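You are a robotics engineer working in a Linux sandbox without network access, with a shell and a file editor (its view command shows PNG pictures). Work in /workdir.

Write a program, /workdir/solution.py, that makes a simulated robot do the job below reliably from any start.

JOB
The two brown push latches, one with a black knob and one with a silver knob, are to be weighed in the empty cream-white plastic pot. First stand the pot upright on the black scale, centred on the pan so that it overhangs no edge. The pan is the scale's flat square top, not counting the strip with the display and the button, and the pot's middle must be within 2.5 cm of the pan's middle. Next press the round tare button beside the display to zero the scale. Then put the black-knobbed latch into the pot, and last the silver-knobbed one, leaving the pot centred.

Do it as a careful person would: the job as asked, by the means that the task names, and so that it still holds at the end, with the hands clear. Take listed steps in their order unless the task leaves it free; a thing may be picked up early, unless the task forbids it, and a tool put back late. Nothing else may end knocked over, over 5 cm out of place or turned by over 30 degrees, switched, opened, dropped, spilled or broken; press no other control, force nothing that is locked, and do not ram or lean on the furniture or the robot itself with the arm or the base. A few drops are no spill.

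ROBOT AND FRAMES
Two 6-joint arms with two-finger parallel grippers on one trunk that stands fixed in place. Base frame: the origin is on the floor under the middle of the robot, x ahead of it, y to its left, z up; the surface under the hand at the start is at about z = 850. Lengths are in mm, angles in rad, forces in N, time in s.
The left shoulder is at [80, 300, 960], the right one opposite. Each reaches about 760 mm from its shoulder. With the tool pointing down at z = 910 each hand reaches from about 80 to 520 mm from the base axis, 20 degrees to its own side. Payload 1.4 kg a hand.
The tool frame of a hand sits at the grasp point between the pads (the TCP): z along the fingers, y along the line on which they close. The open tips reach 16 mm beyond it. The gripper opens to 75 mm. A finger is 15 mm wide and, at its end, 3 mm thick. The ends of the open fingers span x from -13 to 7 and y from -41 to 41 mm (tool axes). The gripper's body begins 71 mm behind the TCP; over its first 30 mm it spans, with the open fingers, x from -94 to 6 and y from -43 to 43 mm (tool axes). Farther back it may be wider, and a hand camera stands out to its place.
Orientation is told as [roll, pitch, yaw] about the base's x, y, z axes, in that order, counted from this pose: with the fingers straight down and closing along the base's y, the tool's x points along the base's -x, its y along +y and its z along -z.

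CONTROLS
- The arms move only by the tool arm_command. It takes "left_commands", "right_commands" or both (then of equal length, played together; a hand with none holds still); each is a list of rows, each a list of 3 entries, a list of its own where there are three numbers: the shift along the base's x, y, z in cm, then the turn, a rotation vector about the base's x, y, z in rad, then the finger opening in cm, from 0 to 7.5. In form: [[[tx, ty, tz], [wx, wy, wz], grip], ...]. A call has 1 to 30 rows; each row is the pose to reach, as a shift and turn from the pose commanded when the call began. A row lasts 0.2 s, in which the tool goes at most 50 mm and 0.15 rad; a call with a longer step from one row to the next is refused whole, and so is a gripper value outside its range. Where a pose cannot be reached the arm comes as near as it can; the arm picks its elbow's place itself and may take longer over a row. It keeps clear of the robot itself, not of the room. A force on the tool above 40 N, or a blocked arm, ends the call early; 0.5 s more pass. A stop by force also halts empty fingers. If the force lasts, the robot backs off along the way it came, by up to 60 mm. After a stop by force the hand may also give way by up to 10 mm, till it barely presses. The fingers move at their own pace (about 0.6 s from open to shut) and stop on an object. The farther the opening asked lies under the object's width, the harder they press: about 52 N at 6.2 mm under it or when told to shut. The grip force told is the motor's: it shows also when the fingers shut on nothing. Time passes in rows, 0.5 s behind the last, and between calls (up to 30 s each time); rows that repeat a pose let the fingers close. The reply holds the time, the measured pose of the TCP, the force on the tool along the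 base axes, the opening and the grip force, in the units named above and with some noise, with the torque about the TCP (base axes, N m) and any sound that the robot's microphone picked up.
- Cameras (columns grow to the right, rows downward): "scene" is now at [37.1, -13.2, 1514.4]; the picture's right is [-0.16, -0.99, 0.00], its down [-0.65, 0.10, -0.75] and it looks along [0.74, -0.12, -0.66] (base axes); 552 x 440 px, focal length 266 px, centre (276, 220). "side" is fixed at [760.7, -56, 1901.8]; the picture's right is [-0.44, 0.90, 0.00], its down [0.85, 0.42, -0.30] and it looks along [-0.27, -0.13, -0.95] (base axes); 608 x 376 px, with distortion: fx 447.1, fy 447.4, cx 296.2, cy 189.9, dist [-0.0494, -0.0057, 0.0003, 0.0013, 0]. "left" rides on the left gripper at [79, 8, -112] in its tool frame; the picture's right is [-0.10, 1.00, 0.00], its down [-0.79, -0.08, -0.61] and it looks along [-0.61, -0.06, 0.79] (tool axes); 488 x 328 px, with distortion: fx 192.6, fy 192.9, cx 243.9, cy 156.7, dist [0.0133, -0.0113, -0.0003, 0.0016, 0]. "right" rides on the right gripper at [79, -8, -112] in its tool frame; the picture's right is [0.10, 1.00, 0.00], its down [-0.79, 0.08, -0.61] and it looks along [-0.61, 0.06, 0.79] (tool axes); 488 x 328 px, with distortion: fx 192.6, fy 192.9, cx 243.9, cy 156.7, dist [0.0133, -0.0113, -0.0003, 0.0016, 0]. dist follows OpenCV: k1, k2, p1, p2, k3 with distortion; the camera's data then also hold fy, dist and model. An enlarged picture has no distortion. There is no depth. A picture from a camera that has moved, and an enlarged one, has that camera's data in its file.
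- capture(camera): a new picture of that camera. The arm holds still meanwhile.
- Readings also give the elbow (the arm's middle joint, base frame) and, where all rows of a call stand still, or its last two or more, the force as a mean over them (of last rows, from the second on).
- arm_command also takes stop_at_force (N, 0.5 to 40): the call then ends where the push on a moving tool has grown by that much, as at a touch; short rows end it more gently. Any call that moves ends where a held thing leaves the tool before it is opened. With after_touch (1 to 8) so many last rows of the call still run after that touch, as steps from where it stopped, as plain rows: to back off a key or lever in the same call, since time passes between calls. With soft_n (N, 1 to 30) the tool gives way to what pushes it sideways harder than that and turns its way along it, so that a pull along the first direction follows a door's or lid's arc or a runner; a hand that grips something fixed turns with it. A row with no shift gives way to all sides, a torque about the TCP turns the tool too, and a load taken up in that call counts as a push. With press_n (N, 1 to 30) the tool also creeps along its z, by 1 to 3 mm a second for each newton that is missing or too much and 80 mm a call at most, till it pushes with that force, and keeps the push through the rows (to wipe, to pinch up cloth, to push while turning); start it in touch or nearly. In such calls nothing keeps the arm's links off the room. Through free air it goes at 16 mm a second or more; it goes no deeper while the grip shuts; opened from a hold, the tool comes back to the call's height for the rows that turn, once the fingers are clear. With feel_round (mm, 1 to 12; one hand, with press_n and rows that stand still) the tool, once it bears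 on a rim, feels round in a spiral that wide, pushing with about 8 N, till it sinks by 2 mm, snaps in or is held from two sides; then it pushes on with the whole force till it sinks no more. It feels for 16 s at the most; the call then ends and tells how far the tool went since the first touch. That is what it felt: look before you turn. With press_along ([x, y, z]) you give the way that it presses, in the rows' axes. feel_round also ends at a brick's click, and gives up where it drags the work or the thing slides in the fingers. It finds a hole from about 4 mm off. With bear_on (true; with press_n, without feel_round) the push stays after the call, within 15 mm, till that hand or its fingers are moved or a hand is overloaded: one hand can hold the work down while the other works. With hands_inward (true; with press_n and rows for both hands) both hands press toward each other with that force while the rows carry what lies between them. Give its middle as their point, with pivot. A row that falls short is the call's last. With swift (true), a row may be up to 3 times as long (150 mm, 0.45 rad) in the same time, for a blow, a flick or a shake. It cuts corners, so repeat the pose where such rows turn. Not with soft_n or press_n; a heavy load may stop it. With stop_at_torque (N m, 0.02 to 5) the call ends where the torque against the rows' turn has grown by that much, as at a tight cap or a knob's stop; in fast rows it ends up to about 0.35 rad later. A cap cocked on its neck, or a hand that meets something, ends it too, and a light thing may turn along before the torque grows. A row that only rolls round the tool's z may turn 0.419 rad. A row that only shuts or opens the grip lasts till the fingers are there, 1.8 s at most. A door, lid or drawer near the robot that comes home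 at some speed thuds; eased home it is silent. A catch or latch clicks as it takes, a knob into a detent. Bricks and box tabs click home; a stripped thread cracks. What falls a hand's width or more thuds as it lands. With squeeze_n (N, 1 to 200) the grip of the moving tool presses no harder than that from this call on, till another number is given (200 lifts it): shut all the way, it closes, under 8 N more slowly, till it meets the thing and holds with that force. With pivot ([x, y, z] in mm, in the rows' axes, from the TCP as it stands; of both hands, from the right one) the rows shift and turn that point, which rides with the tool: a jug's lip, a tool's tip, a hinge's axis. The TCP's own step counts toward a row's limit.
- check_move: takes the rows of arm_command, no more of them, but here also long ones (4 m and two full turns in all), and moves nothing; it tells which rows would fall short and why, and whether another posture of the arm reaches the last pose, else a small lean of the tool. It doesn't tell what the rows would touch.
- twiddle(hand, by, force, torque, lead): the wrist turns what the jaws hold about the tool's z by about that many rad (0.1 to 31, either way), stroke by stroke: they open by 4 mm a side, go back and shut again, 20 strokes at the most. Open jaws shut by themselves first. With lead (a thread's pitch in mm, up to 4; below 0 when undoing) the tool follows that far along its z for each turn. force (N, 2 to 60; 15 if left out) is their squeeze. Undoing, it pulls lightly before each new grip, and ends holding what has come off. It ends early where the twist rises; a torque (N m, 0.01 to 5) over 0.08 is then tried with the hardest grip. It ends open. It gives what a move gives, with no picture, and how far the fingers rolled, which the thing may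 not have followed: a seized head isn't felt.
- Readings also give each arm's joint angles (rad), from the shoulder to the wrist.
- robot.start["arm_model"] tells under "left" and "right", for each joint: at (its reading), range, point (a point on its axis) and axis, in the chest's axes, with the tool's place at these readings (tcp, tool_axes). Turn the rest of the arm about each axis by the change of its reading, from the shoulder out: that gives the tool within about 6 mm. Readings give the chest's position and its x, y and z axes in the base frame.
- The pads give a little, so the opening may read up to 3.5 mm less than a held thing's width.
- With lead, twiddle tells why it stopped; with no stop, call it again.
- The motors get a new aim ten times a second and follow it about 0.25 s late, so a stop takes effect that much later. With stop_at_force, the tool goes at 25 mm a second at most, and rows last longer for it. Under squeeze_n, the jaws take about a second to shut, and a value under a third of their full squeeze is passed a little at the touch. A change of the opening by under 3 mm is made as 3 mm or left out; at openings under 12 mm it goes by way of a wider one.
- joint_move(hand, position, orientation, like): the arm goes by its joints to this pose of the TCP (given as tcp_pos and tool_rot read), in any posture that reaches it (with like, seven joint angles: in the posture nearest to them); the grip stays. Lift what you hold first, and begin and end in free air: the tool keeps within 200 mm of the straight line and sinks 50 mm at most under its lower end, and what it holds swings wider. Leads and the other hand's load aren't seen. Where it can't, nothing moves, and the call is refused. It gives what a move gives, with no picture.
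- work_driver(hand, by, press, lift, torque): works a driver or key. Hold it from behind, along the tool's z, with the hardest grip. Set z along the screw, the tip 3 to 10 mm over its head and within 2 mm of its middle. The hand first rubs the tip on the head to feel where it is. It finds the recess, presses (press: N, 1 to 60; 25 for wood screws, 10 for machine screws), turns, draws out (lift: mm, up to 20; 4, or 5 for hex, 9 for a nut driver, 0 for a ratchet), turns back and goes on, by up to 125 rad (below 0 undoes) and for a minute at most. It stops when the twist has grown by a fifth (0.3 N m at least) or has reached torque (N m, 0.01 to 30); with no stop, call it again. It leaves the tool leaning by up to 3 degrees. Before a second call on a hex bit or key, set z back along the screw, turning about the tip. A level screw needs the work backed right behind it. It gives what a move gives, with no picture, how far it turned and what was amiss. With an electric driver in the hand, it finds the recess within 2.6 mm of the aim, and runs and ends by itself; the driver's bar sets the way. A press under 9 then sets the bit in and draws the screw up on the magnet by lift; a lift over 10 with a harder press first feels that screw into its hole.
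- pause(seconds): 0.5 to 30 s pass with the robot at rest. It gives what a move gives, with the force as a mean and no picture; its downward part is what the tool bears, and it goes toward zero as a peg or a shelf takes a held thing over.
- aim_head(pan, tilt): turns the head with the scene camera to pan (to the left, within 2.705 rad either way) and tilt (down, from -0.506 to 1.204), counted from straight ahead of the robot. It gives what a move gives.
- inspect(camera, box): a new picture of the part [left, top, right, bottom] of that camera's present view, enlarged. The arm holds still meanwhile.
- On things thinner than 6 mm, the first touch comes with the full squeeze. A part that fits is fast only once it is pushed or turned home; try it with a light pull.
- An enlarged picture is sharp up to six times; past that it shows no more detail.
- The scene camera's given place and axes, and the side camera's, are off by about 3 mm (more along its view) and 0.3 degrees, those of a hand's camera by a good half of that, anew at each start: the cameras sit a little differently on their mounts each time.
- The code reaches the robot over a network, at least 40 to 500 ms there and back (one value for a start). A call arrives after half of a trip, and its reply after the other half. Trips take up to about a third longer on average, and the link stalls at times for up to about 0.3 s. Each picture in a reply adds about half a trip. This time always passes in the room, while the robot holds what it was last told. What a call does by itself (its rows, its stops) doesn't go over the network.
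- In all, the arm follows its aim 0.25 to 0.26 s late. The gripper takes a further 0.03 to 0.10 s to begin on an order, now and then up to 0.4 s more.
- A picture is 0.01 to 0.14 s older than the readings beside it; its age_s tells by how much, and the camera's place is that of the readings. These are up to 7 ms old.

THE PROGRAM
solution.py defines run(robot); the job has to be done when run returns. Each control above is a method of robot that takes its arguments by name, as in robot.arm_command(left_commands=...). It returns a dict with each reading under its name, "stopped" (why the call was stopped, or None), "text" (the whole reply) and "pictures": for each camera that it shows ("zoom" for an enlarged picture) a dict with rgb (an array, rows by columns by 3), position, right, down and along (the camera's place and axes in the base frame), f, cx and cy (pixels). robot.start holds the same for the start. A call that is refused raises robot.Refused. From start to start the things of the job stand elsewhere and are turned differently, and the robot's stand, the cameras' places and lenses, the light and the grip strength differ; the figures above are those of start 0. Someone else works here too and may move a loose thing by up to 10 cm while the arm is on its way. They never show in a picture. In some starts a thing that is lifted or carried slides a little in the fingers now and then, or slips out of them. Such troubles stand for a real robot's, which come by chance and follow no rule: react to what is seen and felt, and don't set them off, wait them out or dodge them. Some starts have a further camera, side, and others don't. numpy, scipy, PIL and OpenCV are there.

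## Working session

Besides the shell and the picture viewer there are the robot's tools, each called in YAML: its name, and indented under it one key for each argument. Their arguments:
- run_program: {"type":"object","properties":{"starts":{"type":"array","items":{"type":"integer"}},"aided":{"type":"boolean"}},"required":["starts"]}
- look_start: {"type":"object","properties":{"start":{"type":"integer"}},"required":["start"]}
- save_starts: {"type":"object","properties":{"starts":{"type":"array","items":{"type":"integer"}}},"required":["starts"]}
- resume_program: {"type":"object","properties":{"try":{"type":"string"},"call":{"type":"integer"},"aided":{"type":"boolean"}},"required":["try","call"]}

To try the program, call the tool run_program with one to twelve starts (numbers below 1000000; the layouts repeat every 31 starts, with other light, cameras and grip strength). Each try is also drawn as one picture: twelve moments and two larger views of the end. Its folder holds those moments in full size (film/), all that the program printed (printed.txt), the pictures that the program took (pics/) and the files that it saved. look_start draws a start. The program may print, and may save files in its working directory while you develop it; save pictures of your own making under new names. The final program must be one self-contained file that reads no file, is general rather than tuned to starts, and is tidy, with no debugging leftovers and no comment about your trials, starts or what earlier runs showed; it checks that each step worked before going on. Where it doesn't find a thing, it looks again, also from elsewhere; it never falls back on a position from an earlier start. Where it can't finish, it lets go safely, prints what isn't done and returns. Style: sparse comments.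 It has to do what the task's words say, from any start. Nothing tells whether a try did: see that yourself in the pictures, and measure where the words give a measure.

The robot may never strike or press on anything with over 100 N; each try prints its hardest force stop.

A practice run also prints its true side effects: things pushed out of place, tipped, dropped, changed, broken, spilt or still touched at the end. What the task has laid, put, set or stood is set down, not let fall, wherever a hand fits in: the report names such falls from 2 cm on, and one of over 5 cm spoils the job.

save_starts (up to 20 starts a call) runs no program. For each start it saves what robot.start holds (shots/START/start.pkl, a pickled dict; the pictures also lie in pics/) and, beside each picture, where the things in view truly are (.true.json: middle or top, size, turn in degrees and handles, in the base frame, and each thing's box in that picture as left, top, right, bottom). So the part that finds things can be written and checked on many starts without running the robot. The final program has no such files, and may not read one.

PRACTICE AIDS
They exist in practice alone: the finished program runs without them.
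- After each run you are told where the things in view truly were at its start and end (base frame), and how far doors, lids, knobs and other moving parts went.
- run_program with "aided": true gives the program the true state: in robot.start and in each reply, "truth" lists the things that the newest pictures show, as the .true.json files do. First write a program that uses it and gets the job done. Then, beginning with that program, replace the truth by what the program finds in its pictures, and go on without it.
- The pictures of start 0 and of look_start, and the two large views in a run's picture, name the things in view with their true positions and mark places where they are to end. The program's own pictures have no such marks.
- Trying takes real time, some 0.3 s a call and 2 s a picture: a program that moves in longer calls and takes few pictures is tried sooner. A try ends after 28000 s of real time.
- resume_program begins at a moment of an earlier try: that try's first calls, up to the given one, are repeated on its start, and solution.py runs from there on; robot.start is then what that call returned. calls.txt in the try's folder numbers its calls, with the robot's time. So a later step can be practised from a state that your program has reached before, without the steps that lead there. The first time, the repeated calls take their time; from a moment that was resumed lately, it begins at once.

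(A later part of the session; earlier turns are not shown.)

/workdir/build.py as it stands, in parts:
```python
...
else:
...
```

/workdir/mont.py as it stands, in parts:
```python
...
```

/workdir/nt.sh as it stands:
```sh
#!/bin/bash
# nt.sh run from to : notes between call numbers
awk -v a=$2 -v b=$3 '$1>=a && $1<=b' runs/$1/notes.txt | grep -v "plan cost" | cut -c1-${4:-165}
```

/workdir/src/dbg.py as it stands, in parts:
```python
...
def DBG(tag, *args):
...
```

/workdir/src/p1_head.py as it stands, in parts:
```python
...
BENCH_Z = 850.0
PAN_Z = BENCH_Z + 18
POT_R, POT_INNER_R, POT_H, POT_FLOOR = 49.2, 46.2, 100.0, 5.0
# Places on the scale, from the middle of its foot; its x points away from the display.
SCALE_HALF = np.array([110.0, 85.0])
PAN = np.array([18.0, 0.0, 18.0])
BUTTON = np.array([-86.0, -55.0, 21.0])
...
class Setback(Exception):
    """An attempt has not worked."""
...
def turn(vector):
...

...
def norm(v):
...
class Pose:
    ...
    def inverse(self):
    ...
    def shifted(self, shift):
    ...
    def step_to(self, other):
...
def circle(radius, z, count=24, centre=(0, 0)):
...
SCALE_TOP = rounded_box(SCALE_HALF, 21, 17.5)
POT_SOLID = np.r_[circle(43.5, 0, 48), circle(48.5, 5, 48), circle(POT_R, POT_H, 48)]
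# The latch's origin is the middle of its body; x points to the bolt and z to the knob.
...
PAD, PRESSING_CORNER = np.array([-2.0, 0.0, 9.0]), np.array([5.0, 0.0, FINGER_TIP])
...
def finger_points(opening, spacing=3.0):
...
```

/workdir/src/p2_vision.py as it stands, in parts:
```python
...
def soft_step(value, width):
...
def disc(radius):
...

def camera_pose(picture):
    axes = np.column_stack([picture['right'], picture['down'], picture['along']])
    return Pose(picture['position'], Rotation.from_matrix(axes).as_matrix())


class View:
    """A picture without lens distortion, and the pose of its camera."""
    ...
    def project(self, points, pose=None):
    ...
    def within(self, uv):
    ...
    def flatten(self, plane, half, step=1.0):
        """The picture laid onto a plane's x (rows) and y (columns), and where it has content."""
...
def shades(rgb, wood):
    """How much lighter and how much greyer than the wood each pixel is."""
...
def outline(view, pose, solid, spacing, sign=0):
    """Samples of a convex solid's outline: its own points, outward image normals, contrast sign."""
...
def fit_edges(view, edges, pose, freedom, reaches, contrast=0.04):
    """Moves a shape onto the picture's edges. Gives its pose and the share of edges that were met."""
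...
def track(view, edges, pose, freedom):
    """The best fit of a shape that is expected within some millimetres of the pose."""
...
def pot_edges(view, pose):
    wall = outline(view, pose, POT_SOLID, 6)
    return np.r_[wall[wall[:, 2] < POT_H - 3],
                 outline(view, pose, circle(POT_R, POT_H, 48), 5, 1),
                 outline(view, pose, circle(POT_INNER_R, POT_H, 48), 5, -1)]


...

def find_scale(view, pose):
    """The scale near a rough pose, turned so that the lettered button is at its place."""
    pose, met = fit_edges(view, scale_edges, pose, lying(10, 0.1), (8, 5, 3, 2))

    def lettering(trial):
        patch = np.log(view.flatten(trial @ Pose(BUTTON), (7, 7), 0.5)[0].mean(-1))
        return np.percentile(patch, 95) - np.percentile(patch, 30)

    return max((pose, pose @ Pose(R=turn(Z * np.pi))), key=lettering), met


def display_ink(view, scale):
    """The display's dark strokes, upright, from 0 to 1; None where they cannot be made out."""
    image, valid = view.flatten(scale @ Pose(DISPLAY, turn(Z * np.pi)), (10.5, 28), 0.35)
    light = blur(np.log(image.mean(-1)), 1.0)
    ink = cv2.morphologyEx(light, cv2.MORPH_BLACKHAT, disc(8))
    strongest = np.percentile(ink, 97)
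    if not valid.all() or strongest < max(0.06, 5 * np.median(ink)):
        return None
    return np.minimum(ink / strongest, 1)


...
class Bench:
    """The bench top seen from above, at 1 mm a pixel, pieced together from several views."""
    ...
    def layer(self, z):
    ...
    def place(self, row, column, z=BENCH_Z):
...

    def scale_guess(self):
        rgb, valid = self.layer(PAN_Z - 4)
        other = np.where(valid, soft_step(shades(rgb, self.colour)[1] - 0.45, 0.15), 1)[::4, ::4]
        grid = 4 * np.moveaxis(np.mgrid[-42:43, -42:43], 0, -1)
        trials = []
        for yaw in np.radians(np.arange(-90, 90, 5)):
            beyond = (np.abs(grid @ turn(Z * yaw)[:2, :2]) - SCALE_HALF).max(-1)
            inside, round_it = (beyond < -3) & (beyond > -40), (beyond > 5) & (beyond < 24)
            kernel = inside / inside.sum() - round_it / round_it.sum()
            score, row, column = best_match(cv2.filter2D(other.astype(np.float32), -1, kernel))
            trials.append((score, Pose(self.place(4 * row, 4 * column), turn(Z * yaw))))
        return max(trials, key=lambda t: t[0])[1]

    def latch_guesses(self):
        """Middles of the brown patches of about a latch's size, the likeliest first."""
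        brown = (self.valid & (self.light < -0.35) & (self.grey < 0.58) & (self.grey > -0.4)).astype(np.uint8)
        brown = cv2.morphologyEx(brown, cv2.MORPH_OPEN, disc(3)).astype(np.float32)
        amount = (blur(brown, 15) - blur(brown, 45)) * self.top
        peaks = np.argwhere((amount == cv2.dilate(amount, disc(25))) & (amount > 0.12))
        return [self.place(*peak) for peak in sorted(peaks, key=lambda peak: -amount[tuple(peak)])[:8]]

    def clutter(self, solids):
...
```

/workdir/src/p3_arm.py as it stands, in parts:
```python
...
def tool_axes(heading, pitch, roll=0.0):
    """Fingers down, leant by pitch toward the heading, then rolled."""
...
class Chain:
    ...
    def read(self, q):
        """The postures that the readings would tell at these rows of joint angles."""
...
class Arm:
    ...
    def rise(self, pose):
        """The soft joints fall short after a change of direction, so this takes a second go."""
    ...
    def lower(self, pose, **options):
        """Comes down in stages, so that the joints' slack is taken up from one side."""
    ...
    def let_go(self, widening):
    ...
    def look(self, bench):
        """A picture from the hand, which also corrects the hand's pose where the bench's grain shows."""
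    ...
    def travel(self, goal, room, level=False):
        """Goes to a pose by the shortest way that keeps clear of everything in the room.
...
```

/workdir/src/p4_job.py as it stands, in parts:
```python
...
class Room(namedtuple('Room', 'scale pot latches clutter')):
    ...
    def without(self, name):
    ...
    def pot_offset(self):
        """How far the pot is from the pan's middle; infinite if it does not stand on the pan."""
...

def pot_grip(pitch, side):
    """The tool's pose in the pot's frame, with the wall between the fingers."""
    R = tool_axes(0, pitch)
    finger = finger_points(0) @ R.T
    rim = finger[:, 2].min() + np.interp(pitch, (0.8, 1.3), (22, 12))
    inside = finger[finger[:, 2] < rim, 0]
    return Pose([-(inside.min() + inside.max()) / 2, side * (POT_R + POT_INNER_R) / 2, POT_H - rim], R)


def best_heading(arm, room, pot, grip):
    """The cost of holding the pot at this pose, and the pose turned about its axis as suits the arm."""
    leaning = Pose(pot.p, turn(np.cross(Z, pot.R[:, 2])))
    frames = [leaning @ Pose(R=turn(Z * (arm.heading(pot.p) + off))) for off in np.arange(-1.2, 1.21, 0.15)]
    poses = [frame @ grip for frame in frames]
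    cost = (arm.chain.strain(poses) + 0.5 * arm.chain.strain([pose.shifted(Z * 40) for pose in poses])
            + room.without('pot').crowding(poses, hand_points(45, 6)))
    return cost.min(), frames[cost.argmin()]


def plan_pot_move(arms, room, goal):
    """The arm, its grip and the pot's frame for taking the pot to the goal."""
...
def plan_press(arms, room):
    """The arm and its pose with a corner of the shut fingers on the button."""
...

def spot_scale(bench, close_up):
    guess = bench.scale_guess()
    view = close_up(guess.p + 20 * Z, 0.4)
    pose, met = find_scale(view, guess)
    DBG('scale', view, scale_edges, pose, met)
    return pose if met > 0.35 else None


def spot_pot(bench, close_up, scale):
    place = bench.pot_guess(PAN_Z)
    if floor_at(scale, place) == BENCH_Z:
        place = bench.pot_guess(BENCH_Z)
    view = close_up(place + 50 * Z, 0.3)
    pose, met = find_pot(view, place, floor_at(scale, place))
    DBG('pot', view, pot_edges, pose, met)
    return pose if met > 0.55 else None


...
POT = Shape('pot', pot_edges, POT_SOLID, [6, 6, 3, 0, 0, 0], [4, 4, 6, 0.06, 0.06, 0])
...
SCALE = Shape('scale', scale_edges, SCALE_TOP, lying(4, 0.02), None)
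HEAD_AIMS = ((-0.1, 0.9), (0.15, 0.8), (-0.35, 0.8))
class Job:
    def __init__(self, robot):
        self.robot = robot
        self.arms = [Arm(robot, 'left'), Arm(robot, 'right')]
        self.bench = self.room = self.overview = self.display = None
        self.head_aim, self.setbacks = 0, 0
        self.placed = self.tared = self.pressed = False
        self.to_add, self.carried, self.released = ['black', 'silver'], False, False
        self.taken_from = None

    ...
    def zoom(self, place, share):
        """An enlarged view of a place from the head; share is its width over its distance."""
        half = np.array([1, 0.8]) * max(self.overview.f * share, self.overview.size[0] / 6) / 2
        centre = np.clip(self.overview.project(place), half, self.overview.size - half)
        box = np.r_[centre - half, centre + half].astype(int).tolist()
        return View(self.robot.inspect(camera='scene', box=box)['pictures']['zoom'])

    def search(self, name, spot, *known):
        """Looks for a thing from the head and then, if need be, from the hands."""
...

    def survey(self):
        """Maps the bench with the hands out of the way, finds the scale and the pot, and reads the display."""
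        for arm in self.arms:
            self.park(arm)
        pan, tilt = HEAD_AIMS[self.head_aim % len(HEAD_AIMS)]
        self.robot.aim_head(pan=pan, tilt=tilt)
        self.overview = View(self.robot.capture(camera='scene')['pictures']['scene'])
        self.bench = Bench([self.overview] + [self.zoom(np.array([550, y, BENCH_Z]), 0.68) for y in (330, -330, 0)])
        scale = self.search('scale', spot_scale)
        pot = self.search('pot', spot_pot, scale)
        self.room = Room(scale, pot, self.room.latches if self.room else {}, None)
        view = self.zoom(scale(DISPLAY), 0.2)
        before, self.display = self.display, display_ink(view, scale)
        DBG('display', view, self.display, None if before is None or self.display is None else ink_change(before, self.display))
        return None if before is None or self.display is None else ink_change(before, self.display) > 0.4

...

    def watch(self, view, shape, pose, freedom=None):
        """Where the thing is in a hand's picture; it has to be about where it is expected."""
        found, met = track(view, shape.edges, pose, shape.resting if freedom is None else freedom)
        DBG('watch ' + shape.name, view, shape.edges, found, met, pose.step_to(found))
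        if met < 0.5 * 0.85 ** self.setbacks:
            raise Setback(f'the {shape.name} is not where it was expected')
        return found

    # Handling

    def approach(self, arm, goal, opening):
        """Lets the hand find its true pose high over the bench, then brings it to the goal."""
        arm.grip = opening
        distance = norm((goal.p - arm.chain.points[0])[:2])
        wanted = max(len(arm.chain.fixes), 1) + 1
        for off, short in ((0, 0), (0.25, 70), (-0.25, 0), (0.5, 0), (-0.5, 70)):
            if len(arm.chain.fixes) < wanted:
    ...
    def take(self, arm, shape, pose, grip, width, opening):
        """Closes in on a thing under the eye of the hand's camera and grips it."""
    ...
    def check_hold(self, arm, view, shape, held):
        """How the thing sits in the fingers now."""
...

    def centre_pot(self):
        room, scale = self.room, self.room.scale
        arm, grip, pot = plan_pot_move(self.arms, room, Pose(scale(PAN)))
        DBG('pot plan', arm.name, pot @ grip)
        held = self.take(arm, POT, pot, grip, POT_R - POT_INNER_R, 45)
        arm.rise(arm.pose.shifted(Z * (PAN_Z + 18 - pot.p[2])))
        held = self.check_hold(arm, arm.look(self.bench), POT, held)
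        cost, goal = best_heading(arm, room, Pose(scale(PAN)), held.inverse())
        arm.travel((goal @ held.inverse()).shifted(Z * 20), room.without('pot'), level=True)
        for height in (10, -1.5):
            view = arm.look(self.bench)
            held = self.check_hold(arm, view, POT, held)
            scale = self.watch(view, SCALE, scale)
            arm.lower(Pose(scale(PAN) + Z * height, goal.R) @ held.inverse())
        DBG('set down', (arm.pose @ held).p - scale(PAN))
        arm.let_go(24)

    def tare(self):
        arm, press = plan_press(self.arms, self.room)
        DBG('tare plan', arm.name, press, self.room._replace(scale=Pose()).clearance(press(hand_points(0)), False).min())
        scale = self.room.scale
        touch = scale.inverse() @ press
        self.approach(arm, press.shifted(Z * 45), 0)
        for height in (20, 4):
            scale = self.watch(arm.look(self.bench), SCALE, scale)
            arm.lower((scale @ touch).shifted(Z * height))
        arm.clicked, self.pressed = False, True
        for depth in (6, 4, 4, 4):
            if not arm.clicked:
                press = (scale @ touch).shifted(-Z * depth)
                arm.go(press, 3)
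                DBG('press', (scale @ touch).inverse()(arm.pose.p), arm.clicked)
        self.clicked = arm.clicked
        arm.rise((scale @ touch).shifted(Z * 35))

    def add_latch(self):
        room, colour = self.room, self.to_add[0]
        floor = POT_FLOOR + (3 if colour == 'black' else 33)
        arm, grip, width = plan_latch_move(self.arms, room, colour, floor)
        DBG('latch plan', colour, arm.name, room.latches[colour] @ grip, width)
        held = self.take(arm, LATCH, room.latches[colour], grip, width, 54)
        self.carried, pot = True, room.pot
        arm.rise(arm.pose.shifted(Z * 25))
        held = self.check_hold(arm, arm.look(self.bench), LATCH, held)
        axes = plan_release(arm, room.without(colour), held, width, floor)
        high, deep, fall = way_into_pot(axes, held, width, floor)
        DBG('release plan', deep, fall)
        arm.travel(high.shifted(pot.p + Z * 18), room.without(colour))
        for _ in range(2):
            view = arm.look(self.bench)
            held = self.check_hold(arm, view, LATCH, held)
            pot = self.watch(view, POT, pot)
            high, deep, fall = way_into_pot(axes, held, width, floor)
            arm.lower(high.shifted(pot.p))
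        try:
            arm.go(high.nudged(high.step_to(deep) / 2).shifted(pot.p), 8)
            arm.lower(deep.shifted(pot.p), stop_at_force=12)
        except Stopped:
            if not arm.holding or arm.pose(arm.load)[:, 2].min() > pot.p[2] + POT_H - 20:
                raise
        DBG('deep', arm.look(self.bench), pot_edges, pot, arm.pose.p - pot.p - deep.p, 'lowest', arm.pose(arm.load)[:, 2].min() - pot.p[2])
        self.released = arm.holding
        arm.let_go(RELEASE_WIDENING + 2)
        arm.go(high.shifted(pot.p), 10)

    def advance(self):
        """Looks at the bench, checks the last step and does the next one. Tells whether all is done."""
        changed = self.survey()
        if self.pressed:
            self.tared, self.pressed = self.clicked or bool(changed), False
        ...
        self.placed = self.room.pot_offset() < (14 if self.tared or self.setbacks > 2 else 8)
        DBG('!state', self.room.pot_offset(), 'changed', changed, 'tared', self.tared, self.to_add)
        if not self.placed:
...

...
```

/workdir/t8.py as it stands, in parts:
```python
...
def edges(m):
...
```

```bash
cd /workdir; python - <<'E'
p='/workdir/src/p1_head.py'; s=open(p).read()
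s=s.replace("49.2, 46.2, 100.0","49.0, 46.0, 100.0").replace("circle(43.5, 0, 48), circle(48.5, 5, 48)","circle(43.3, 0, 48), circle(48.3, 5, 48)")
s=s.replace("SCALE_HALF = np.array([110.0, 85.0])","SCALE_HALF = np.array([109.6, 84.6])")
open(p,'w').write(s)

p='/workdir/src/p2_vision.py'; s=open(p).read()
s=s.replace('''    wall = outline(view, pose, POT_SOLID, 6)
''','''    wall = outline(view, pose, POT_SOLID, 6)
    eye = pose.inverse()(view.pose.p) - POT_H * Z
    if eye[2] < 0.25 * norm(eye):
        return wall
''')
a=s.index('def find_scale('); b=s.index('def display_ink')
s=s[:a]+'''def facing_right_way(view, scale):
    """The scale's pose, turned by half a turn if the lettered button shows at the other end."""
    def lettering(pose):
        patch = np.log(view.flatten(pose @ Pose(BUTTON), (7, 7), 0.5)[0].mean(-1))
        return (np.percentile(patch, 95) - np.percentile(patch, 30)) * (2 + pose.R[0, 0])

    return max((scale, scale @ Pose(R=turn(Z * np.pi))), key=lettering)


'''+s[b:]
a=s.index('    def scale_guess('); b=s.index('    def latch_guesses')
s=s[:a]+'''    def scale_guesses(self):
        """Poses of the patches of the scale's size that are not wood, the likeliest first."""
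        rgb, valid = self.layer(PAN_Z - 4)
        other = np.where(valid, soft_step(shades(rgb, self.colour)[1] - 0.45, 0.15), 1)[::4, ::4]
        grid = 4 * np.moveaxis(np.mgrid[-42:43, -42:43], 0, -1)
        yaws, scores = np.radians(np.arange(-90, 90, 5)), []
        for yaw in yaws:
            beyond = (np.abs(grid @ turn(Z * yaw)[:2, :2]) - SCALE_HALF).max(-1)
            inside, round_it = (beyond < -3) & (beyond > -40), (beyond > 5) & (beyond < 24)
            scores.append(cv2.filter2D(np.float32(other), -1, inside / inside.sum() - round_it / round_it.sum()))
        return [Pose(self.place(4 * row, 4 * column), turn(Z * yaws[np.argmax(scores, 0)[row, column]]))
                for row, column in peaks(np.max(scores, 0), 15, 0.25)[:4]]

'''+s[b:]
s=s.replace('''        peaks = np.argwhere((amount == cv2.dilate(amount, disc(25))) & (amount > 0.12))
        return [self.place(*peak) for peak in sorted(peaks, key=lambda peak: -amount[tuple(peak)])[:8]]
''','''        return [self.place(*peak) for peak in peaks(amount, 25, 0.12)[:6]]
''')
s=s.replace('''def camera_pose(picture):''','''def peaks(scores, spacing, least):
    """Rows and columns of the local maxima, the highest first."""
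    places = np.argwhere((scores == cv2.dilate(scores, disc(spacing))) & (scores > least))
    return sorted(places, key=lambda place: -scores[tuple(place)])


def camera_pose(picture):''')
open(p,'w').write(s)

p='/workdir/src/p4_job.py'; s=open(p).read()
a=s.index('def pot_grip'); b=s.index('def best_heading')
s=s[:a]+'''def pot_grip(pitch, side):
    """The tool's pose in the pot's frame, with the wall between the fingers."""
    R = tool_axes(0, pitch)
    rim = (finger_points(0) @ R[2]).min() + np.interp(pitch, (0.8, 1.3), (22, 14))
    return Pose([2 - PAD @ R[0], side * (POT_R + POT_INNER_R) / 2, POT_H - rim], R)


'''+s[b:]
a=s.index('def spot_scale'); b=s.index('def spot_pot')
s=s[:a]+'''def spot_scale(bench, close_up, last):
    """The scale; at first sight also its height, as its apparent size tells it."""
    for guess in [last] * bool(last) + bench.scale_guesses():
        view = close_up(guess.p + 20 * Z, 0.4)
        pose, met = fit_edges(view, scale_edges, guess, [10, 10, 0 if last else 8, 0, 0, 0.1], (8, 5, 3, 2, 1.5))
        DBG('scale', view, scale_edges, pose, met)
        if met > 0.58 and not last:
            return facing_right_way(view, pose)
        if met > 0.58 and norm(pose.p - last.p) < 160:
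            return pose if pose.R[:, 0] @ last.R[:, 0] > 0 else pose @ Pose(R=turn(Z * np.pi))
    return None


'''+s[b:]
s=s.replace("return pose if met > 0.55 else None","return pose if met > 0.6 else None")
s=s.replace('''        self.head_aim, self.setbacks = 0, 0
''','''        self.head_aim, self.head_error, self.setbacks = 0, 0 * X, 0
''')
s=s.replace('''        return View(self.robot.inspect(camera='scene', box=box)['pictures']['zoom'])
''','''        return self.head_view(self.robot.inspect(camera='scene', box=box)['pictures']['zoom'])

    def head_view(self, picture):
        return View(picture, camera_pose(picture).shifted(self.head_error))

    def map_bench(self):
        pan, tilt = HEAD_AIMS[self.head_aim % len(HEAD_AIMS)]
        self.robot.aim_head(pan=pan, tilt=tilt)
        self.overview = self.head_view(self.robot.capture(camera='scene')['pictures']['scene'])
        self.bench = Bench([self.overview] + [self.zoom(np.array([550, y, BENCH_Z]), 0.68) for y in (330, -330, 0)])
''')
a=s.index("        pan, tilt = HEAD_AIMS[self.head_aim % len(HEAD_AIMS)]",s.index('def survey')); b=s.index("        pot = self.search('pot'")
s=s[:a]+'''        self.map_bench()
        scale = self.search('scale', spot_scale, self.room and self.room.scale)
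        if self.room is None:
            along = self.overview.pose.R[:, 2]
            shift = along * (BENCH_Z - scale.p[2]) / along[2]
            self.head_error, scale = self.head_error + shift, scale.shifted(shift)
            self.map_bench()
'''+s[b:]
a=s.index("    def watch("); b=s.index("    # Handling")
s=s[:a]+'''    def watch(self, view, shape, pose):
        """Where the thing is in a hand's picture; if it is in sight, it has to be about where it is expected."""
        if view.within(view.project(pose(shape.edges(view, pose)[:, :3]))).sum() < 20:
            DBG('unseen ' + shape.name)
            return pose
        found, met = track(view, shape.edges, pose, shape.resting)
        DBG('watch ' + shape.name, view, shape.edges, found, met, pose.step_to(found))
        if met < 0.5 * 0.85 ** self.setbacks:
            raise Setback(f'the {shape.name} is not where it was expected')
        return found

'''+s[b:]
a=s.index("    def centre_pot("); b=s.index("    def add_latch")
s=s[:a]+'''    def centre_pot(self):
        """Carries the pot to the pan's middle, or slides it there if it stands on the pan already."""
        room, middle = self.room, self.room.scale(PAN)
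        arm, grip, pot = plan_pot_move(self.arms, room, Pose(middle))
        DBG('pot plan', arm.name, pot @ grip)
        held = self.take(arm, POT, pot, grip, POT_R - POT_INNER_R, 45)
        goal, heights = Pose(middle, pot.R), (0, -1.5)
        if room.pot_offset() == np.inf:
            arm.rise(arm.pose.shifted(Z * (max(PAN_Z - pot.p[2], 0) + 18)))
            held = self.check_hold(arm, arm.look(self.bench), POT, held)
            goal, heights = best_heading(arm, room, Pose(middle), held.inverse())[1], (10, -1.5)
            arm.travel((goal @ held.inverse()).shifted(Z * 20), room.without('pot'), level=True)
        for height in heights:
            view = arm.look(self.bench)
            held = self.check_hold(arm, view, POT, held)
            self.watch(view, SCALE, room.scale)
            arm.lower((goal @ held.inverse()).shifted(Z * height))
        DBG('set down', (arm.pose @ held).p - middle)
        arm.let_go(24)

    def tare(self):
        """Presses the button, harder step by step until it clicks."""
        arm, touch = plan_press(self.arms, self.room)
        DBG('tare plan', arm.name, touch)
        self.approach(arm, touch.shifted(Z * 45), 0)
        for height in (20, 4):
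            self.watch(arm.look(self.bench), SCALE, self.room.scale)
            arm.lower(touch.shifted(Z * height))
        arm.clicked, self.pressed = False, True
        for _ in range(5):
            if not arm.clicked:
                arm.go(touch.shifted(-Z * 6), 3)
                DBG('press', arm.pose.p - touch.p, arm.clicked)
        self.clicked = arm.clicked
        arm.rise(touch.shifted(Z * 35))

'''+s[b:]
s=s.replace("stop_at_force=12","stop_at_force=22")
s=s.replace("""'lowest', arm.pose(arm.load)[:, 2].min() - pot.p[2])""","""'lowest', arm.pose(arm.load)[:, 2].min() - pot.p[2], 'tilt', np.degrees(np.arccos((arm.pose @ held).R[2, 2])), 'mid', (arm.pose @ held).p[2] - pot.p[2])""")
s=s.replace("DBG('!state', self.room.pot_offset(),","DBG('state', self.room.pot_offset(), (self.room.pot.p - self.room.scale(PAN))[:2],")
open(p,'w').write(s)
E
python build.py; cat > rep.py <<'E'
import sys,glob,re
pat=sys.argv[2] if len(sys.argv)>2 else 'state|setback|deep|plan (left|right|black|silver)|set down|stopped'
for d in sorted(glob.glob(f'/workdir/runs/{sys.argv[1]}')):
    print('==',d.split('/')[-1])
    for l in open(d+'/notes.txt'):
        if re.search(pat,l):
            l=re.sub(r' rot\[[^\]]*\]| ydir \S+|changed |tared ','',l.strip()); l=re.sub(r' +',' ',l).replace("'",'')
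            if ' deep ' in l: l=re.sub(r'deep \[[^\]]*\]','deep',l)
            print(l[:140])
E
```

```text
1401 lines
```

run_program:
  starts: [4,7,28,29,20,6]

```text
start 4: the program ran to its end; ended at 258 s after 162 calls; force stops 0; side effects: none; picture: runs/010_start4/film.png
truly, at the start (base frame, mm): plastic pot middle [444.0, 200.0, 900.0], turned -68.0 degrees; parts scale pan top [547.0, 0.0, 868.0], turned -90.0 degrees; parts scale tare button middle [443.0, -55.0, 869.0], slid to -0.0 (shut 0.0, open 2.0); push latch middle [499.0, -170.0, 865.0], turned -175.0 degrees; push latch middle [547.0, -326.0, 865.0], turned 47.0 degrees; parts scale middle [529.0, 0.0, 859.0], turned -90.0 degrees; charging socket middle [699.0, -150.0, 875.0], turned 0.0 degrees
truly, at the end (base frame, mm): plastic pot middle [553.0, -2.0, 918.0], turned -76.0 degrees; parts scale pan top [547.0, 0.0, 868.0], turned -90.0 degrees; parts scale tare button middle [443.0, -55.0, 869.0], slid to -0.0 (shut 0.0, open 2.0); push latch middle [559.0, 2.0, 887.0], turned -146.0 degrees; push latch middle [542.0, -10.0, 911.0], turned 28.0 degrees
truly, parts that move: parts scale tare button slides from 0 (shut) to 2 (open) mm: -0 at the start, -0 to 1.5 on the way, -0 at the end
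Done: the pot is centred, the scale was zeroed and both latches are in.
calls 162 pics 74 cpu 33

start 7: the program ran to its end; ended at 306 s after 205 calls; force stops 0; side effects: none; picture: runs/010_start7/film.png
truly, at the start (base frame, mm): plastic pot middle [474.0, 73.0, 900.0], turned 102.0 degrees; parts scale pan top [588.0, -251.0, 868.0], turned -90.0 degrees; parts scale tare button middle [484.0, -306.0, 869.0], slid to -0.0 (shut 0.0, open 2.0); push latch middle [464.0, -407.0, 865.0], turned -86.0 degrees; push latch middle [706.0, -548.0, 865.0], turned -25.0 degrees; parts scale middle [570.0, -251.0, 859.0], turned -90.0 degrees; charging socket middle [740.0, -401.0, 875.0], turned 0.0 degrees; van curtain middle [580.0, 649.0, 851.0], its own corners [[417.0, 859.0, 851.0], [417.0, 455.0, 851.0], [735.0, 447.0, 851.0], [734.0, 849.0, 851.0]], 100% lying open
truly, at the end (base frame, mm): plastic pot middle [590.0, -253.0, 918.0], turned 76.0 degrees; parts scale pan top [588.0, -251.0, 868.0], turned -90.0 degrees; parts scale tare button middle [484.0, -306.0, 869.0], slid to -0.0 (shut 0.0, open 2.0); push latch middle [601.0, -259.0, 888.0], turned 147.0 degrees; push latch middle [579.0, -243.0, 907.0], turned 11.0 degrees; van curtain middle [580.0, 649.0, 851.0], its own corners [[417.0, 859.0, 851.0], [417.0, 455.0, 851.0], [735.0, 447.0, 851.0], [734.0, 849.0, 851.0]], 100% lying open
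truly, parts that move: parts scale tare button slides from 0 (shut) to 2 (open) mm: -0 at the start, -0 to 2 on the way, -0 at the end
103 STOP stopped in row 10 (right hand): the held thing left the tool; the commanded pose is now the measured one
Setback: the right arm was stopped: stopped in row 10 (right hand): the held thing left the tool; the commanded pose is now the measured one
Done: the pot is centred, the scale was zeroed and both latches are in.
calls 205 pics 87 cpu 39

start 28: the program ran to its end; ended at 222 s after 166 calls; force stops 0; side effects: none; picture: runs/010_start28/film.png
truly, at the start (base frame, mm): plastic pot middle [576.0, 195.0, 900.0], turned -50.0 degrees; parts scale pan top [687.0, -50.0, 868.0], turned -90.0 degrees; parts scale tare button middle [583.0, -105.0, 869.0], slid to -0.0 (shut 0.0, open 2.0); push latch middle [512.0, -248.0, 865.0], turned -72.0 degrees; push latch middle [687.0, -337.0, 865.0], turned -127.0 degrees; parts scale middle [669.0, -50.0, 859.0], turned -90.0 degrees; van curtain middle [580.0, 699.0, 851.0], its own corners [[417.0, 909.0, 851.0], [417.0, 505.0, 851.0], [735.0, 497.0, 851.0], [734.0, 899.0, 851.0]], 100% lying open
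truly, at the end (base frame, mm): plastic pot middle [686.0, -49.0, 918.0], turned -85.0 degrees; parts scale pan top [687.0, -50.0, 868.0], turned -90.0 degrees; parts scale tare button middle [583.0, -105.0, 869.0], slid to -0.0 (shut 0.0, open 2.0); push latch middle [706.0, -54.0, 903.0], turned 23.0 degrees; push latch middle [665.0, -45.0, 889.0], turned -103.0 degrees
truly, parts that move: parts scale tare button slides from 0 (shut) to 2 (open) mm: -0 at the start, -0 to 1.8 on the way, -0 at the end
Done: the pot is centred, the scale was zeroed and both latches are in.
calls 166 pics 73 cpu 30

start 29: the program ran to its end; ended at 330 s after 198 calls; force stops 0; side effects: none; picture: runs/010_start29/film.png
truly, at the start (base frame, mm): plastic pot middle [502.0, 271.0, 900.0], turned -89.0 degrees; parts scale pan top [688.0, 45.0, 868.0], turned -90.0 degrees; parts scale tare button middle [584.0, -10.0, 869.0], slid to -0.0 (shut 0.0, open 2.0); push latch middle [521.0, -85.0, 865.0], turned -39.0 degrees; push latch middle [666.0, -280.0, 865.0], turned 15.0 degrees; lining carpet piece middle [752.0, -532.0, 851.0], its own corners [[630.0, -407.0, 854.0], [625.0, -645.0, 851.0], [866.0, -652.0, 852.0], [871.0, -413.0, 851.0]], 100% lying open; parts scale middle [670.0, 45.0, 859.0], turned -90.0 degrees
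truly, at the end (base frame, mm): plastic pot middle [685.0, 46.0, 918.0], turned -99.0 degrees; parts scale pan top [688.0, 45.0, 868.0], turned -90.0 degrees; parts scale tare button middle [584.0, -10.0, 869.0], slid to -0.0 (shut 0.0, open 2.0); push latch middle [703.0, 65.0, 903.0], turned 48.0 degrees; push latch middle [666.0, 28.0, 901.0], turned -147.0 degrees; arch pattern middle [0.0, -746.0, 1373.0], turned 180.0 degrees
truly, parts that move: parts scale tare button slides from 0 (shut) to 2 (open) mm: -0 at the start, -0 to 1.8 on the way, -0 at the end
Setback: the fingers missed the latch
Done: the pot is centred, the scale was zeroed and both latches are in.
calls 198 pics 86 cpu 33

start 20: the program ran to its end; ended at 311 s after 187 calls; force stops 0; side effects: none; picture: runs/010_start20/film.png
truly, at the start (base frame, mm): plastic pot middle [472.0, 284.0, 900.0], turned -87.0 degrees; parts scale pan top [588.0, 8.0, 868.0], turned -90.0 degrees; parts scale tare button middle [484.0, -47.0, 869.0], slid to -0.0 (shut 0.0, open 2.0); push latch middle [418.0, -175.0, 865.0], turned -51.0 degrees; push latch middle [736.0, -229.0, 865.0], turned 151.0 degrees; parts scale middle [570.0, 8.0, 859.0], turned -90.0 degrees; charging socket middle [740.0, -142.0, 875.0], turned 0.0 degrees; van curtain middle [580.0, 599.0, 851.0], its own corners [[417.0, 809.0, 851.0], [417.0, 405.0, 851.0], [735.0, 397.0, 851.0], [734.0, 799.0, 851.0]], 100% lying open
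truly, at the end (base frame, mm): plastic pot middle [584.0, 3.0, 918.0], turned -122.0 degrees; parts scale pan top [588.0, 8.0, 868.0], turned -90.0 degrees; parts scale tare button middle [484.0, -47.0, 869.0], slid to -0.0 (shut 0.0, open 2.0); push latch middle [598.0, 11.0, 903.0], turned 31.0 degrees; push latch middle [572.0, -7.0, 889.0], turned 120.0 degrees; van curtain middle [580.0, 599.0, 851.0], its own corners [[417.0, 809.0, 851.0], [417.0, 405.0, 851.0], [735.0, 397.0, 851.0], [734.0, 799.0, 851.0]], 100% lying open
truly, parts that move: parts scale tare button slides from 0 (shut) to 2 (open) mm: -0 at the start, -0 to 1.7 on the way, -0 at the end
Setback: the latch is not where it was expected
Done: the pot is centred, the scale was zeroed and both latches are in.
calls 187 pics 85 cpu 38

start 6: the program ran to its end; ended at 222 s after 164 calls; force stops 0; side effects: none; picture: runs/010_start6/film.png
truly, at the start (base frame, mm): plastic pot middle [551.0, 177.0, 900.0], turned 22.0 degrees; parts scale pan top [643.0, -50.0, 868.0], turned -90.0 degrees; parts scale tare button middle [539.0, -105.0, 869.0], slid to -0.0 (shut 0.0, open 2.0); push latch middle [615.0, -211.0, 865.0], turned -135.0 degrees; push latch middle [644.0, -358.0, 865.0], turned 174.0 degrees; parts scale middle [625.0, -50.0, 859.0], turned -90.0 degrees; charging socket middle [795.0, -200.0, 875.0], turned 0.0 degrees; van curtain middle [580.0, 699.0, 851.0], its own corners [[417.0, 909.0, 851.0], [417.0, 505.0, 851.0], [735.0, 497.0, 851.0], [734.0, 899.0, 851.0]], 100% lying open
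truly, at the end (base frame, mm): plastic pot middle [646.0, -52.0, 918.0], turned 14.0 degrees; parts scale pan top [643.0, -50.0, 868.0], turned -90.0 degrees; parts scale tare button middle [539.0, -105.0, 869.0], slid to -0.0 (shut 0.0, open 2.0); push latch middle [640.0, -53.0, 887.0], turned -157.0 degrees; push latch middle [654.0, -54.0, 917.0], turned -162.0 degrees; van curtain middle [580.0, 699.0, 851.0], its own corners [[417.0, 909.0, 851.0], [417.0, 505.0, 851.0], [735.0, 497.0, 851.0], [734.0, 899.0, 851.0]], 100% lying open
truly, parts that move: parts scale tare button slides from 0 (shut) to 2 (open) mm: -0 at the start, -0 to 2 on the way, -0 at the end
Done: the pot is centred, the scale was zeroed and both latches are in.
calls 164 pics 74 cpu 31
```

```bash
cd /workdir; cp -r src src_010; python rep.py '010_*' 'state|setback|deep|plan (black|silver)|stopped'
```

```text
== 010_start20
19 state inf [-116.7 275.9] None False [black, silver]
58 state 2.05 [ 1. -1.8] True False [black, silver]
86 state 2.05 [ 1.1 -1.8] True True [black, silver]
86 latch plan black right [ 405.6 -156.3 869.5] pitch 25 head -51 34.00
91 setback the latch is not where it was expected
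105 state 2.06 [ 1.1 -1.8] False True [black, silver]
105 latch plan black right [ 395.2 -216.1 869.5] pitch 25 head -52 34.00
135 deep [ 0. -0.8 -1.1] lowest 24.09 tilt 83.86 mid 64.36
147 state 2.38 [ 0. -2.4] True True [silver]
147 latch plan silver right [ 737.8 -231.9 882.5] pitch 52 head 2 25.00
176 deep [0.6 0. 2.4] lowest 53.90 tilt 1.52 mid 62.05
187 state 6.34 [-4.3 -4.7] True True []
== 010_start28
19 state inf [-112.5 244.9] None False [black, silver]
56 state 1.53 [ 1.5 -0.2] True False [black, silver]
84 state 1.54 [ 1.5 -0.2] True True [black, silver]
84 latch plan black right [ 502.4 -230.7 869.5] pitch 25 head -71 34.00
114 deep [-1.1 -0.1 0.2] lowest 31.69 tilt 86.55 mid 71.90
127 state 2.81 [ 2.7 -0.9] True True [silver]
127 latch plan silver right [ 683.2 -338.1 883. ] pitch 48 head 25 25.00
154 deep [ 0.1 -0.1 0.9] lowest 55.32 tilt 18.04 mid 72.16
166 state 1.45 [-0.7 1.2] True True []
== 010_start29
19 state inf [-185.6 226.7] None False [black, silver]
58 state 1.02 [1. 0.3] True False [black, silver]
86 state 1.03 [1. 0.3] True True [black, silver]
86 latch plan black right [502. -70.9 869.5] pitch 15 head -39 34.00
116 deep [ 0.8 1.5 -2.6] lowest 40.67 tilt 92.92 mid 80.99
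130 state 0.59 [-0.4 0.5] True True [silver]
130 latch plan silver right [ 677. -276.8 869.1] pitch 42 head 14 34.00
144 setback the fingers missed the latch
156 state 0.58 [-0.4 0.4] False True [silver]
156 latch plan silver right [ 678.3 -273. 869.1] pitch 42 head 17 34.00
185 deep [ 0. 0.8 -2.3] lowest 64.09 tilt 30.97 mid 85.33
198 state 2.42 [-2. 1.3] True True []
== 010_start4
19 state inf [-104.3 201. ] None False [black, silver]
57 state 3.55 [ 2.8 -2.1] True False [black, silver]
84 state 3.56 [ 2.8 -2.2] True True [black, silver]
84 latch plan black right [ 521.9 -171.1 869. ] pitch 5 head 5 34.00
110 deep [ 0.3 0.5 -0.4] lowest 13.63 tilt 54.29 mid 48.91
122 state 9.63 [9.6 0.3] True True [silver]
122 latch plan silver right [ 564. -317.4 869.8] pitch 15 head 46 34.00
151 deep [-1.1 -0.4 1.6] lowest 48.84 tilt 26.27 mid 68.73
162 state 6.16 [ 6. -1.2] True True []
== 010_start6
19 state inf [-92.9 227.1] None False [black, silver]
58 state 2.83 [ 1.9 -2.1] True False [black, silver]
86 state 2.82 [ 1.9 -2.1] True True [black, silver]
86 latch plan black right [ 611.7 -212.1 884.2] pitch 35 head 45 25.00
112 deep [ 0.2 -0. 0. ] lowest 51.30 tilt 22.83 mid 71.02
125 state 3.51 [ 3.1 -1.7] True True [silver]
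125 latch plan silver right [ 655.1 -361.9 869.6] pitch 35 head -6 34.00
153 deep [-0.2 0.6 1.5] lowest 55.81 tilt 23.53 mid 75.93
164 state 4.12 [ 3.7 -1.8] True True []
== 010_start7
19 state inf [-115.5 324.5] None False [black, silver]
58 state 2.06 [ 1.9 -0.8] True False [black, silver]
84 state 2.07 [ 1.9 -0.8] True True [black, silver]
84 latch plan black right [ 466.7 -392.4 869.5] pitch 15 head -86 34.00
103 t153 r n29 d[112.7 117.7 132.3] g0 -> [513.5, -360.8, 989.6] op 4.5 gf 0 F[ 3. -1. 2.] stopped in row 10 (right hand): the held thing le
103 setback the right arm was stopped: stopped in row 10 (right hand): the held thing left the tool; the commanded pose is now the measured 
124 state 2.08 [ 1.9 -0.8] False True [black, silver]
124 latch plan black right [ 597.2 -405.8 887.4] pitch 25 head -14 34.00
152 deep [-0.6 0.1 -1.6] lowest 9.62 tilt 120.01 mid 45.82
164 state 5.80 [ 5.8 -0.1] True True [silver]
164 latch plan silver right [ 698.2 -548.9 882.5] pitch 52 head -25 25.00
194 deep [ 0.5 -1.4 3.8] lowest 42.16 tilt 20.47 mid 60.47
205 state 2.69 [ 2.3 -1.3] True True []
```

```bash
cd /workdir; ./nt.sh 010_start29 131 145 150; ./nt.sh 010_start7 98 124 130 | grep -v fix; R=runs/010_start; python mont.py v/a.png 3 1.0 $(ls ${R}29/d1[34]*watch_latch.jpg) ${R}7/d12[0-4]_latch.jpg ${R}29/d155_latch.jpg
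```

```text
   131 t221 r n14 d[284.2 275.9  -4.5] g54 -> [486.3, -283.9, 1060.5] op 54.3 gf 0 F[-7. -0. -4.] 
132 fix [ 484.5 -282.1 1060.3] pitch 21 head 2 ydir 92/-0 [ 0.1 -1.3  0.4] [ 0.1 -0.2 -0.1] sd [1.  1.2 0.9]
   133 t226 r n16 d[ 193.2    4.8 -131.3] g54 -> [677.7, -277.1, 936.6] op 54.3 gf 0 F[-1. -0.  0.] 
134 fix [ 675.6 -274.4  936.8] pitch 42 head 14 ydir 104/-0 [ 1.2  0.2 -0.3] [0.2 0.2 0.1] sd [0.4 0.6 0.4]
134 watch latch [ 666.3 -279.4  856.4] rot[-0.  0. 14.] 0.81 [ 2.34  0.78 -0.9  -0.   -0.    0.  ]
   135 t229 r n5 d[  2.9  -1.9 -40.3] g54 -> [682.5, -280.0, 888.8] op 54.3 gf 0 F[-1.  1.  0.] 
136 fix [ 681.  -278.3  887.7] pitch 41 head 14 ydir 104/0 [0.1 1.2 0.7] [ 0.2 -0.   0.2] sd [0.2 0.4 0.2]
136 watch latch [ 661.9 -280.4  857.6] rot[-0. -0. 17.] 0.79 [-4.36 -1.07  1.25  0.   -0.    0.04]
   137 t231 r n3 d[-6.1  0.6 -5. ] g54 -> [673.1, -279.0, 870.3] op 54.3 gf 0 F[ 7. -0. -0.] 
   138 t232 r n2 d[ 3.2 -1.1 -0.7] g54 -> [677.5, -277.9, 873.0] op 54.3 gf 0 F[11. -0.  0.] 
   139 t234 r n2 d[-1.2 -2.3 -4. ] g54 -> [676.1, -280.7, 871.4] op 54.3 gf 0 F[ 4. -1. -0.] 
140 fix [ 674.7 -276.9  870.9] pitch 42 head 17 ydir 107/-0 [-0.1 -0.4 -0.6] [ 0.   0.1 -0.1] sd [0.2 0.3 0.1]
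140 watch latch [ 665.3 -279.5  857.3] rot[-0. -0. 15.] 0.73 [ 3.37  0.98 -0.31 -0.   -0.   -0.02]
   141 t236 r n2 d[ 3.7  1.4 -1.2] g54 -> [677.1, -280.8, 872.3] op 54.3 gf 0 F[-4.  0. -2.] 
   142 t237 r n2 d[ 2.9  0.7 -2.7] g54 -> [684.5, -280.6, 883.7] op 54.3 gf 0 F[-7. -0. -0.] 
142 at grip [-13.1  -2.4  -8. ]
   143 t240 r n3 d[0. 0. 0.] g0 -> [685.2, -281.7, 881.7] op 0.0 gf 0 F[-8. -0. -0.] 
   144 t242 r n3 d[0. 0. 0.] g54 -> [685.6, -281.6, 882.2] op 54.0 gf 0 F[ 1.  0. -0.] 
144 setback the fingers missed the latch
   145 t246 r n12 d[ -1.5   0.5 122.4] g54 -> [681.8, -280.5, 994.0] op 54.0 gf 0 F[-4. -0. -3.] 
   98 t145 r n3 d[0. 0. 0.] g0 -> [467.2, -385.7, 867.8] op 33.4 gf 38 F[6. 0. 1.] 
   99 t146 r n4 d[ 0.  -0.  24.9] g0 -> [459.5, -385.9, 881.3] op 33.4 gf 39 F[ 0. -0. -2.] 
   100 t148 r n3 d[ 8.   0.  11.4] g0 -> [468.2, -385.0, 894.1] op 33.4 gf 39 F[ 4.  0. -1.] 
101 held latch [ 467.2 -415.   872.5] rot[-13.   8. -84.] 0.74 [ 0.61  2.85  5.65 -0.24  0.04 -0.06]
101 release plan [11.5  0.9 79.7] pitch 40 head 5 ydir 95/0 21.06
   102 t151 r n4 d[-0.1  0.  44.8] g0 -> [468.1, -384.9, 936.6] op 33.0 gf 36 F[ 1.  0. -2.] 
   103 t153 r n29 d[112.7 117.7 132.3] g0 -> [513.5, -360.8, 989.6] op 4.5 gf 0 F[ 3. -1.  2.] stopped in row 10 (right hand): the
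103 setback the right arm was stopped: stopped in row 10 (right hand): the held thing left the tool; the commanded pose is now the
   104 t155 r n4 d[-0.1 -0.  35.8] g0 -> [512.1, -361.7, 1027.4] op 0.0 gf 24 F[-6. -0. -3.] 
   105 t157 r n6 d[-14.6  -8.  -46.3] g0 -> [498.5, -366.3, 974.8] op 0.0 gf 24 F[5. 1. 2.] 
   106 t159 r n6 d[-15.6 -11.7 -40.4] g0 -> [483.2, -377.6, 937.0] op 0.0 gf 25 F[5. 1. 2.] 
   107 t161 r n6 d[-15.5  -8.4 -48.5] g0 -> [467.6, -386.5, 892.7] op 0.0 gf 24 F[0. 0. 0.] 
   108 t162 r n3 d[ -0.3   0.9 -10.4] g0 -> [468.6, -387.1, 884.6] op 0.0 gf 24 F[-1.  0.  2.] 
   109 t164 r n3 d[ -0.8   1.2 -11.2] g0 -> [467.9, -386.9, 874.3] op 0.0 gf 25 F[-1.  1.  2.] 
   110 t165 r n2 d[-0.1  1.3 -6.1] g0 -> [468.1, -385.9, 868.0] op 0.0 gf 24 F[-1.  1.  1.] 
   111 t166 r n3 d[0. 0. 0.] g16 -> [468.1, -385.8, 867.8] op 16.0 gf 0 F[ 1. -1.  2.] 
   112 t170 r n13 d[ -0.4   0.1 140.5] g16 -> [465.4, -386.0, 999.6] op 16.0 gf 0 F[-2.  0. -2.] 
   113 t171 r n2 d[2.8 0.9 8.6] g16 -> [469.3, -386.0, 1009.7] op 16.0 gf 0 F[-3.  1. -2.] 
   114 t177 r n27 d[-276.1 -162.7   49.2] g16 -> [192.8, -547.8, 1060.9] op 16.0 gf 0 F[ 1. -2.  2.] 
120 scale [ 573.1 -256.7  850. ] rot[ 0. -0.  0.] 0.81
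121 pot [ 593.1 -257.4  868. ] rot[-0.  0.  0.] 0.99
122 display arr 0.03
123 latch [ 584.7 -402.7  873. ] pitch 29 head -14 ydir 76/0 0.66 nan
124 latch [ 713.  -555.8  857.3] rot[  0.  -0. -25.] 0.55 0.16
124 state 2.08 [ 1.9 -0.8] changed False tared True ['black', 'silver']
124 latch plan black right [ 597.2 -405.8  887.4] pitch 25 head -14 ydir 76/0 34.00[ WARN:0@0.018] global loadsave.cpp:275 findDecoder imread_('runs/010_start29/d155_latch.jpg'): can't open/read file: check file path/integrity
Traceback (most recent call last):
  File "/workdir/mont.py", line 14, in <module>
    mont(sys.argv[4:],sys.argv[1],int(sys.argv[2]),float(sys.argv[3]),[f.split('/')[-1] for f in sys.argv[4:]])
    ~~~~^^^^^^^^^^^^^^^^^^^^^^^^^^^^^^^^^^^^^^^^^^^^^^^^^^^^^^^^^^^^^^^^^^^^^^^^^^^^^^^^^^^^^^^^^^^^^^^^^^^^^^^
  File "/workdir/mont.py", line 4, in mont
    h=max(i.shape[0] for i in ims); w=max(i.shape[1] for i in ims)
  File "/workdir/mont.py", line 4, in <genexpr>
    h=max(i.shape[0] for i in ims); w=max(i.shape[1] for i in ims)
          ^^^^^^^
AttributeError: 'NoneType' object has no attribute 'shape'
```

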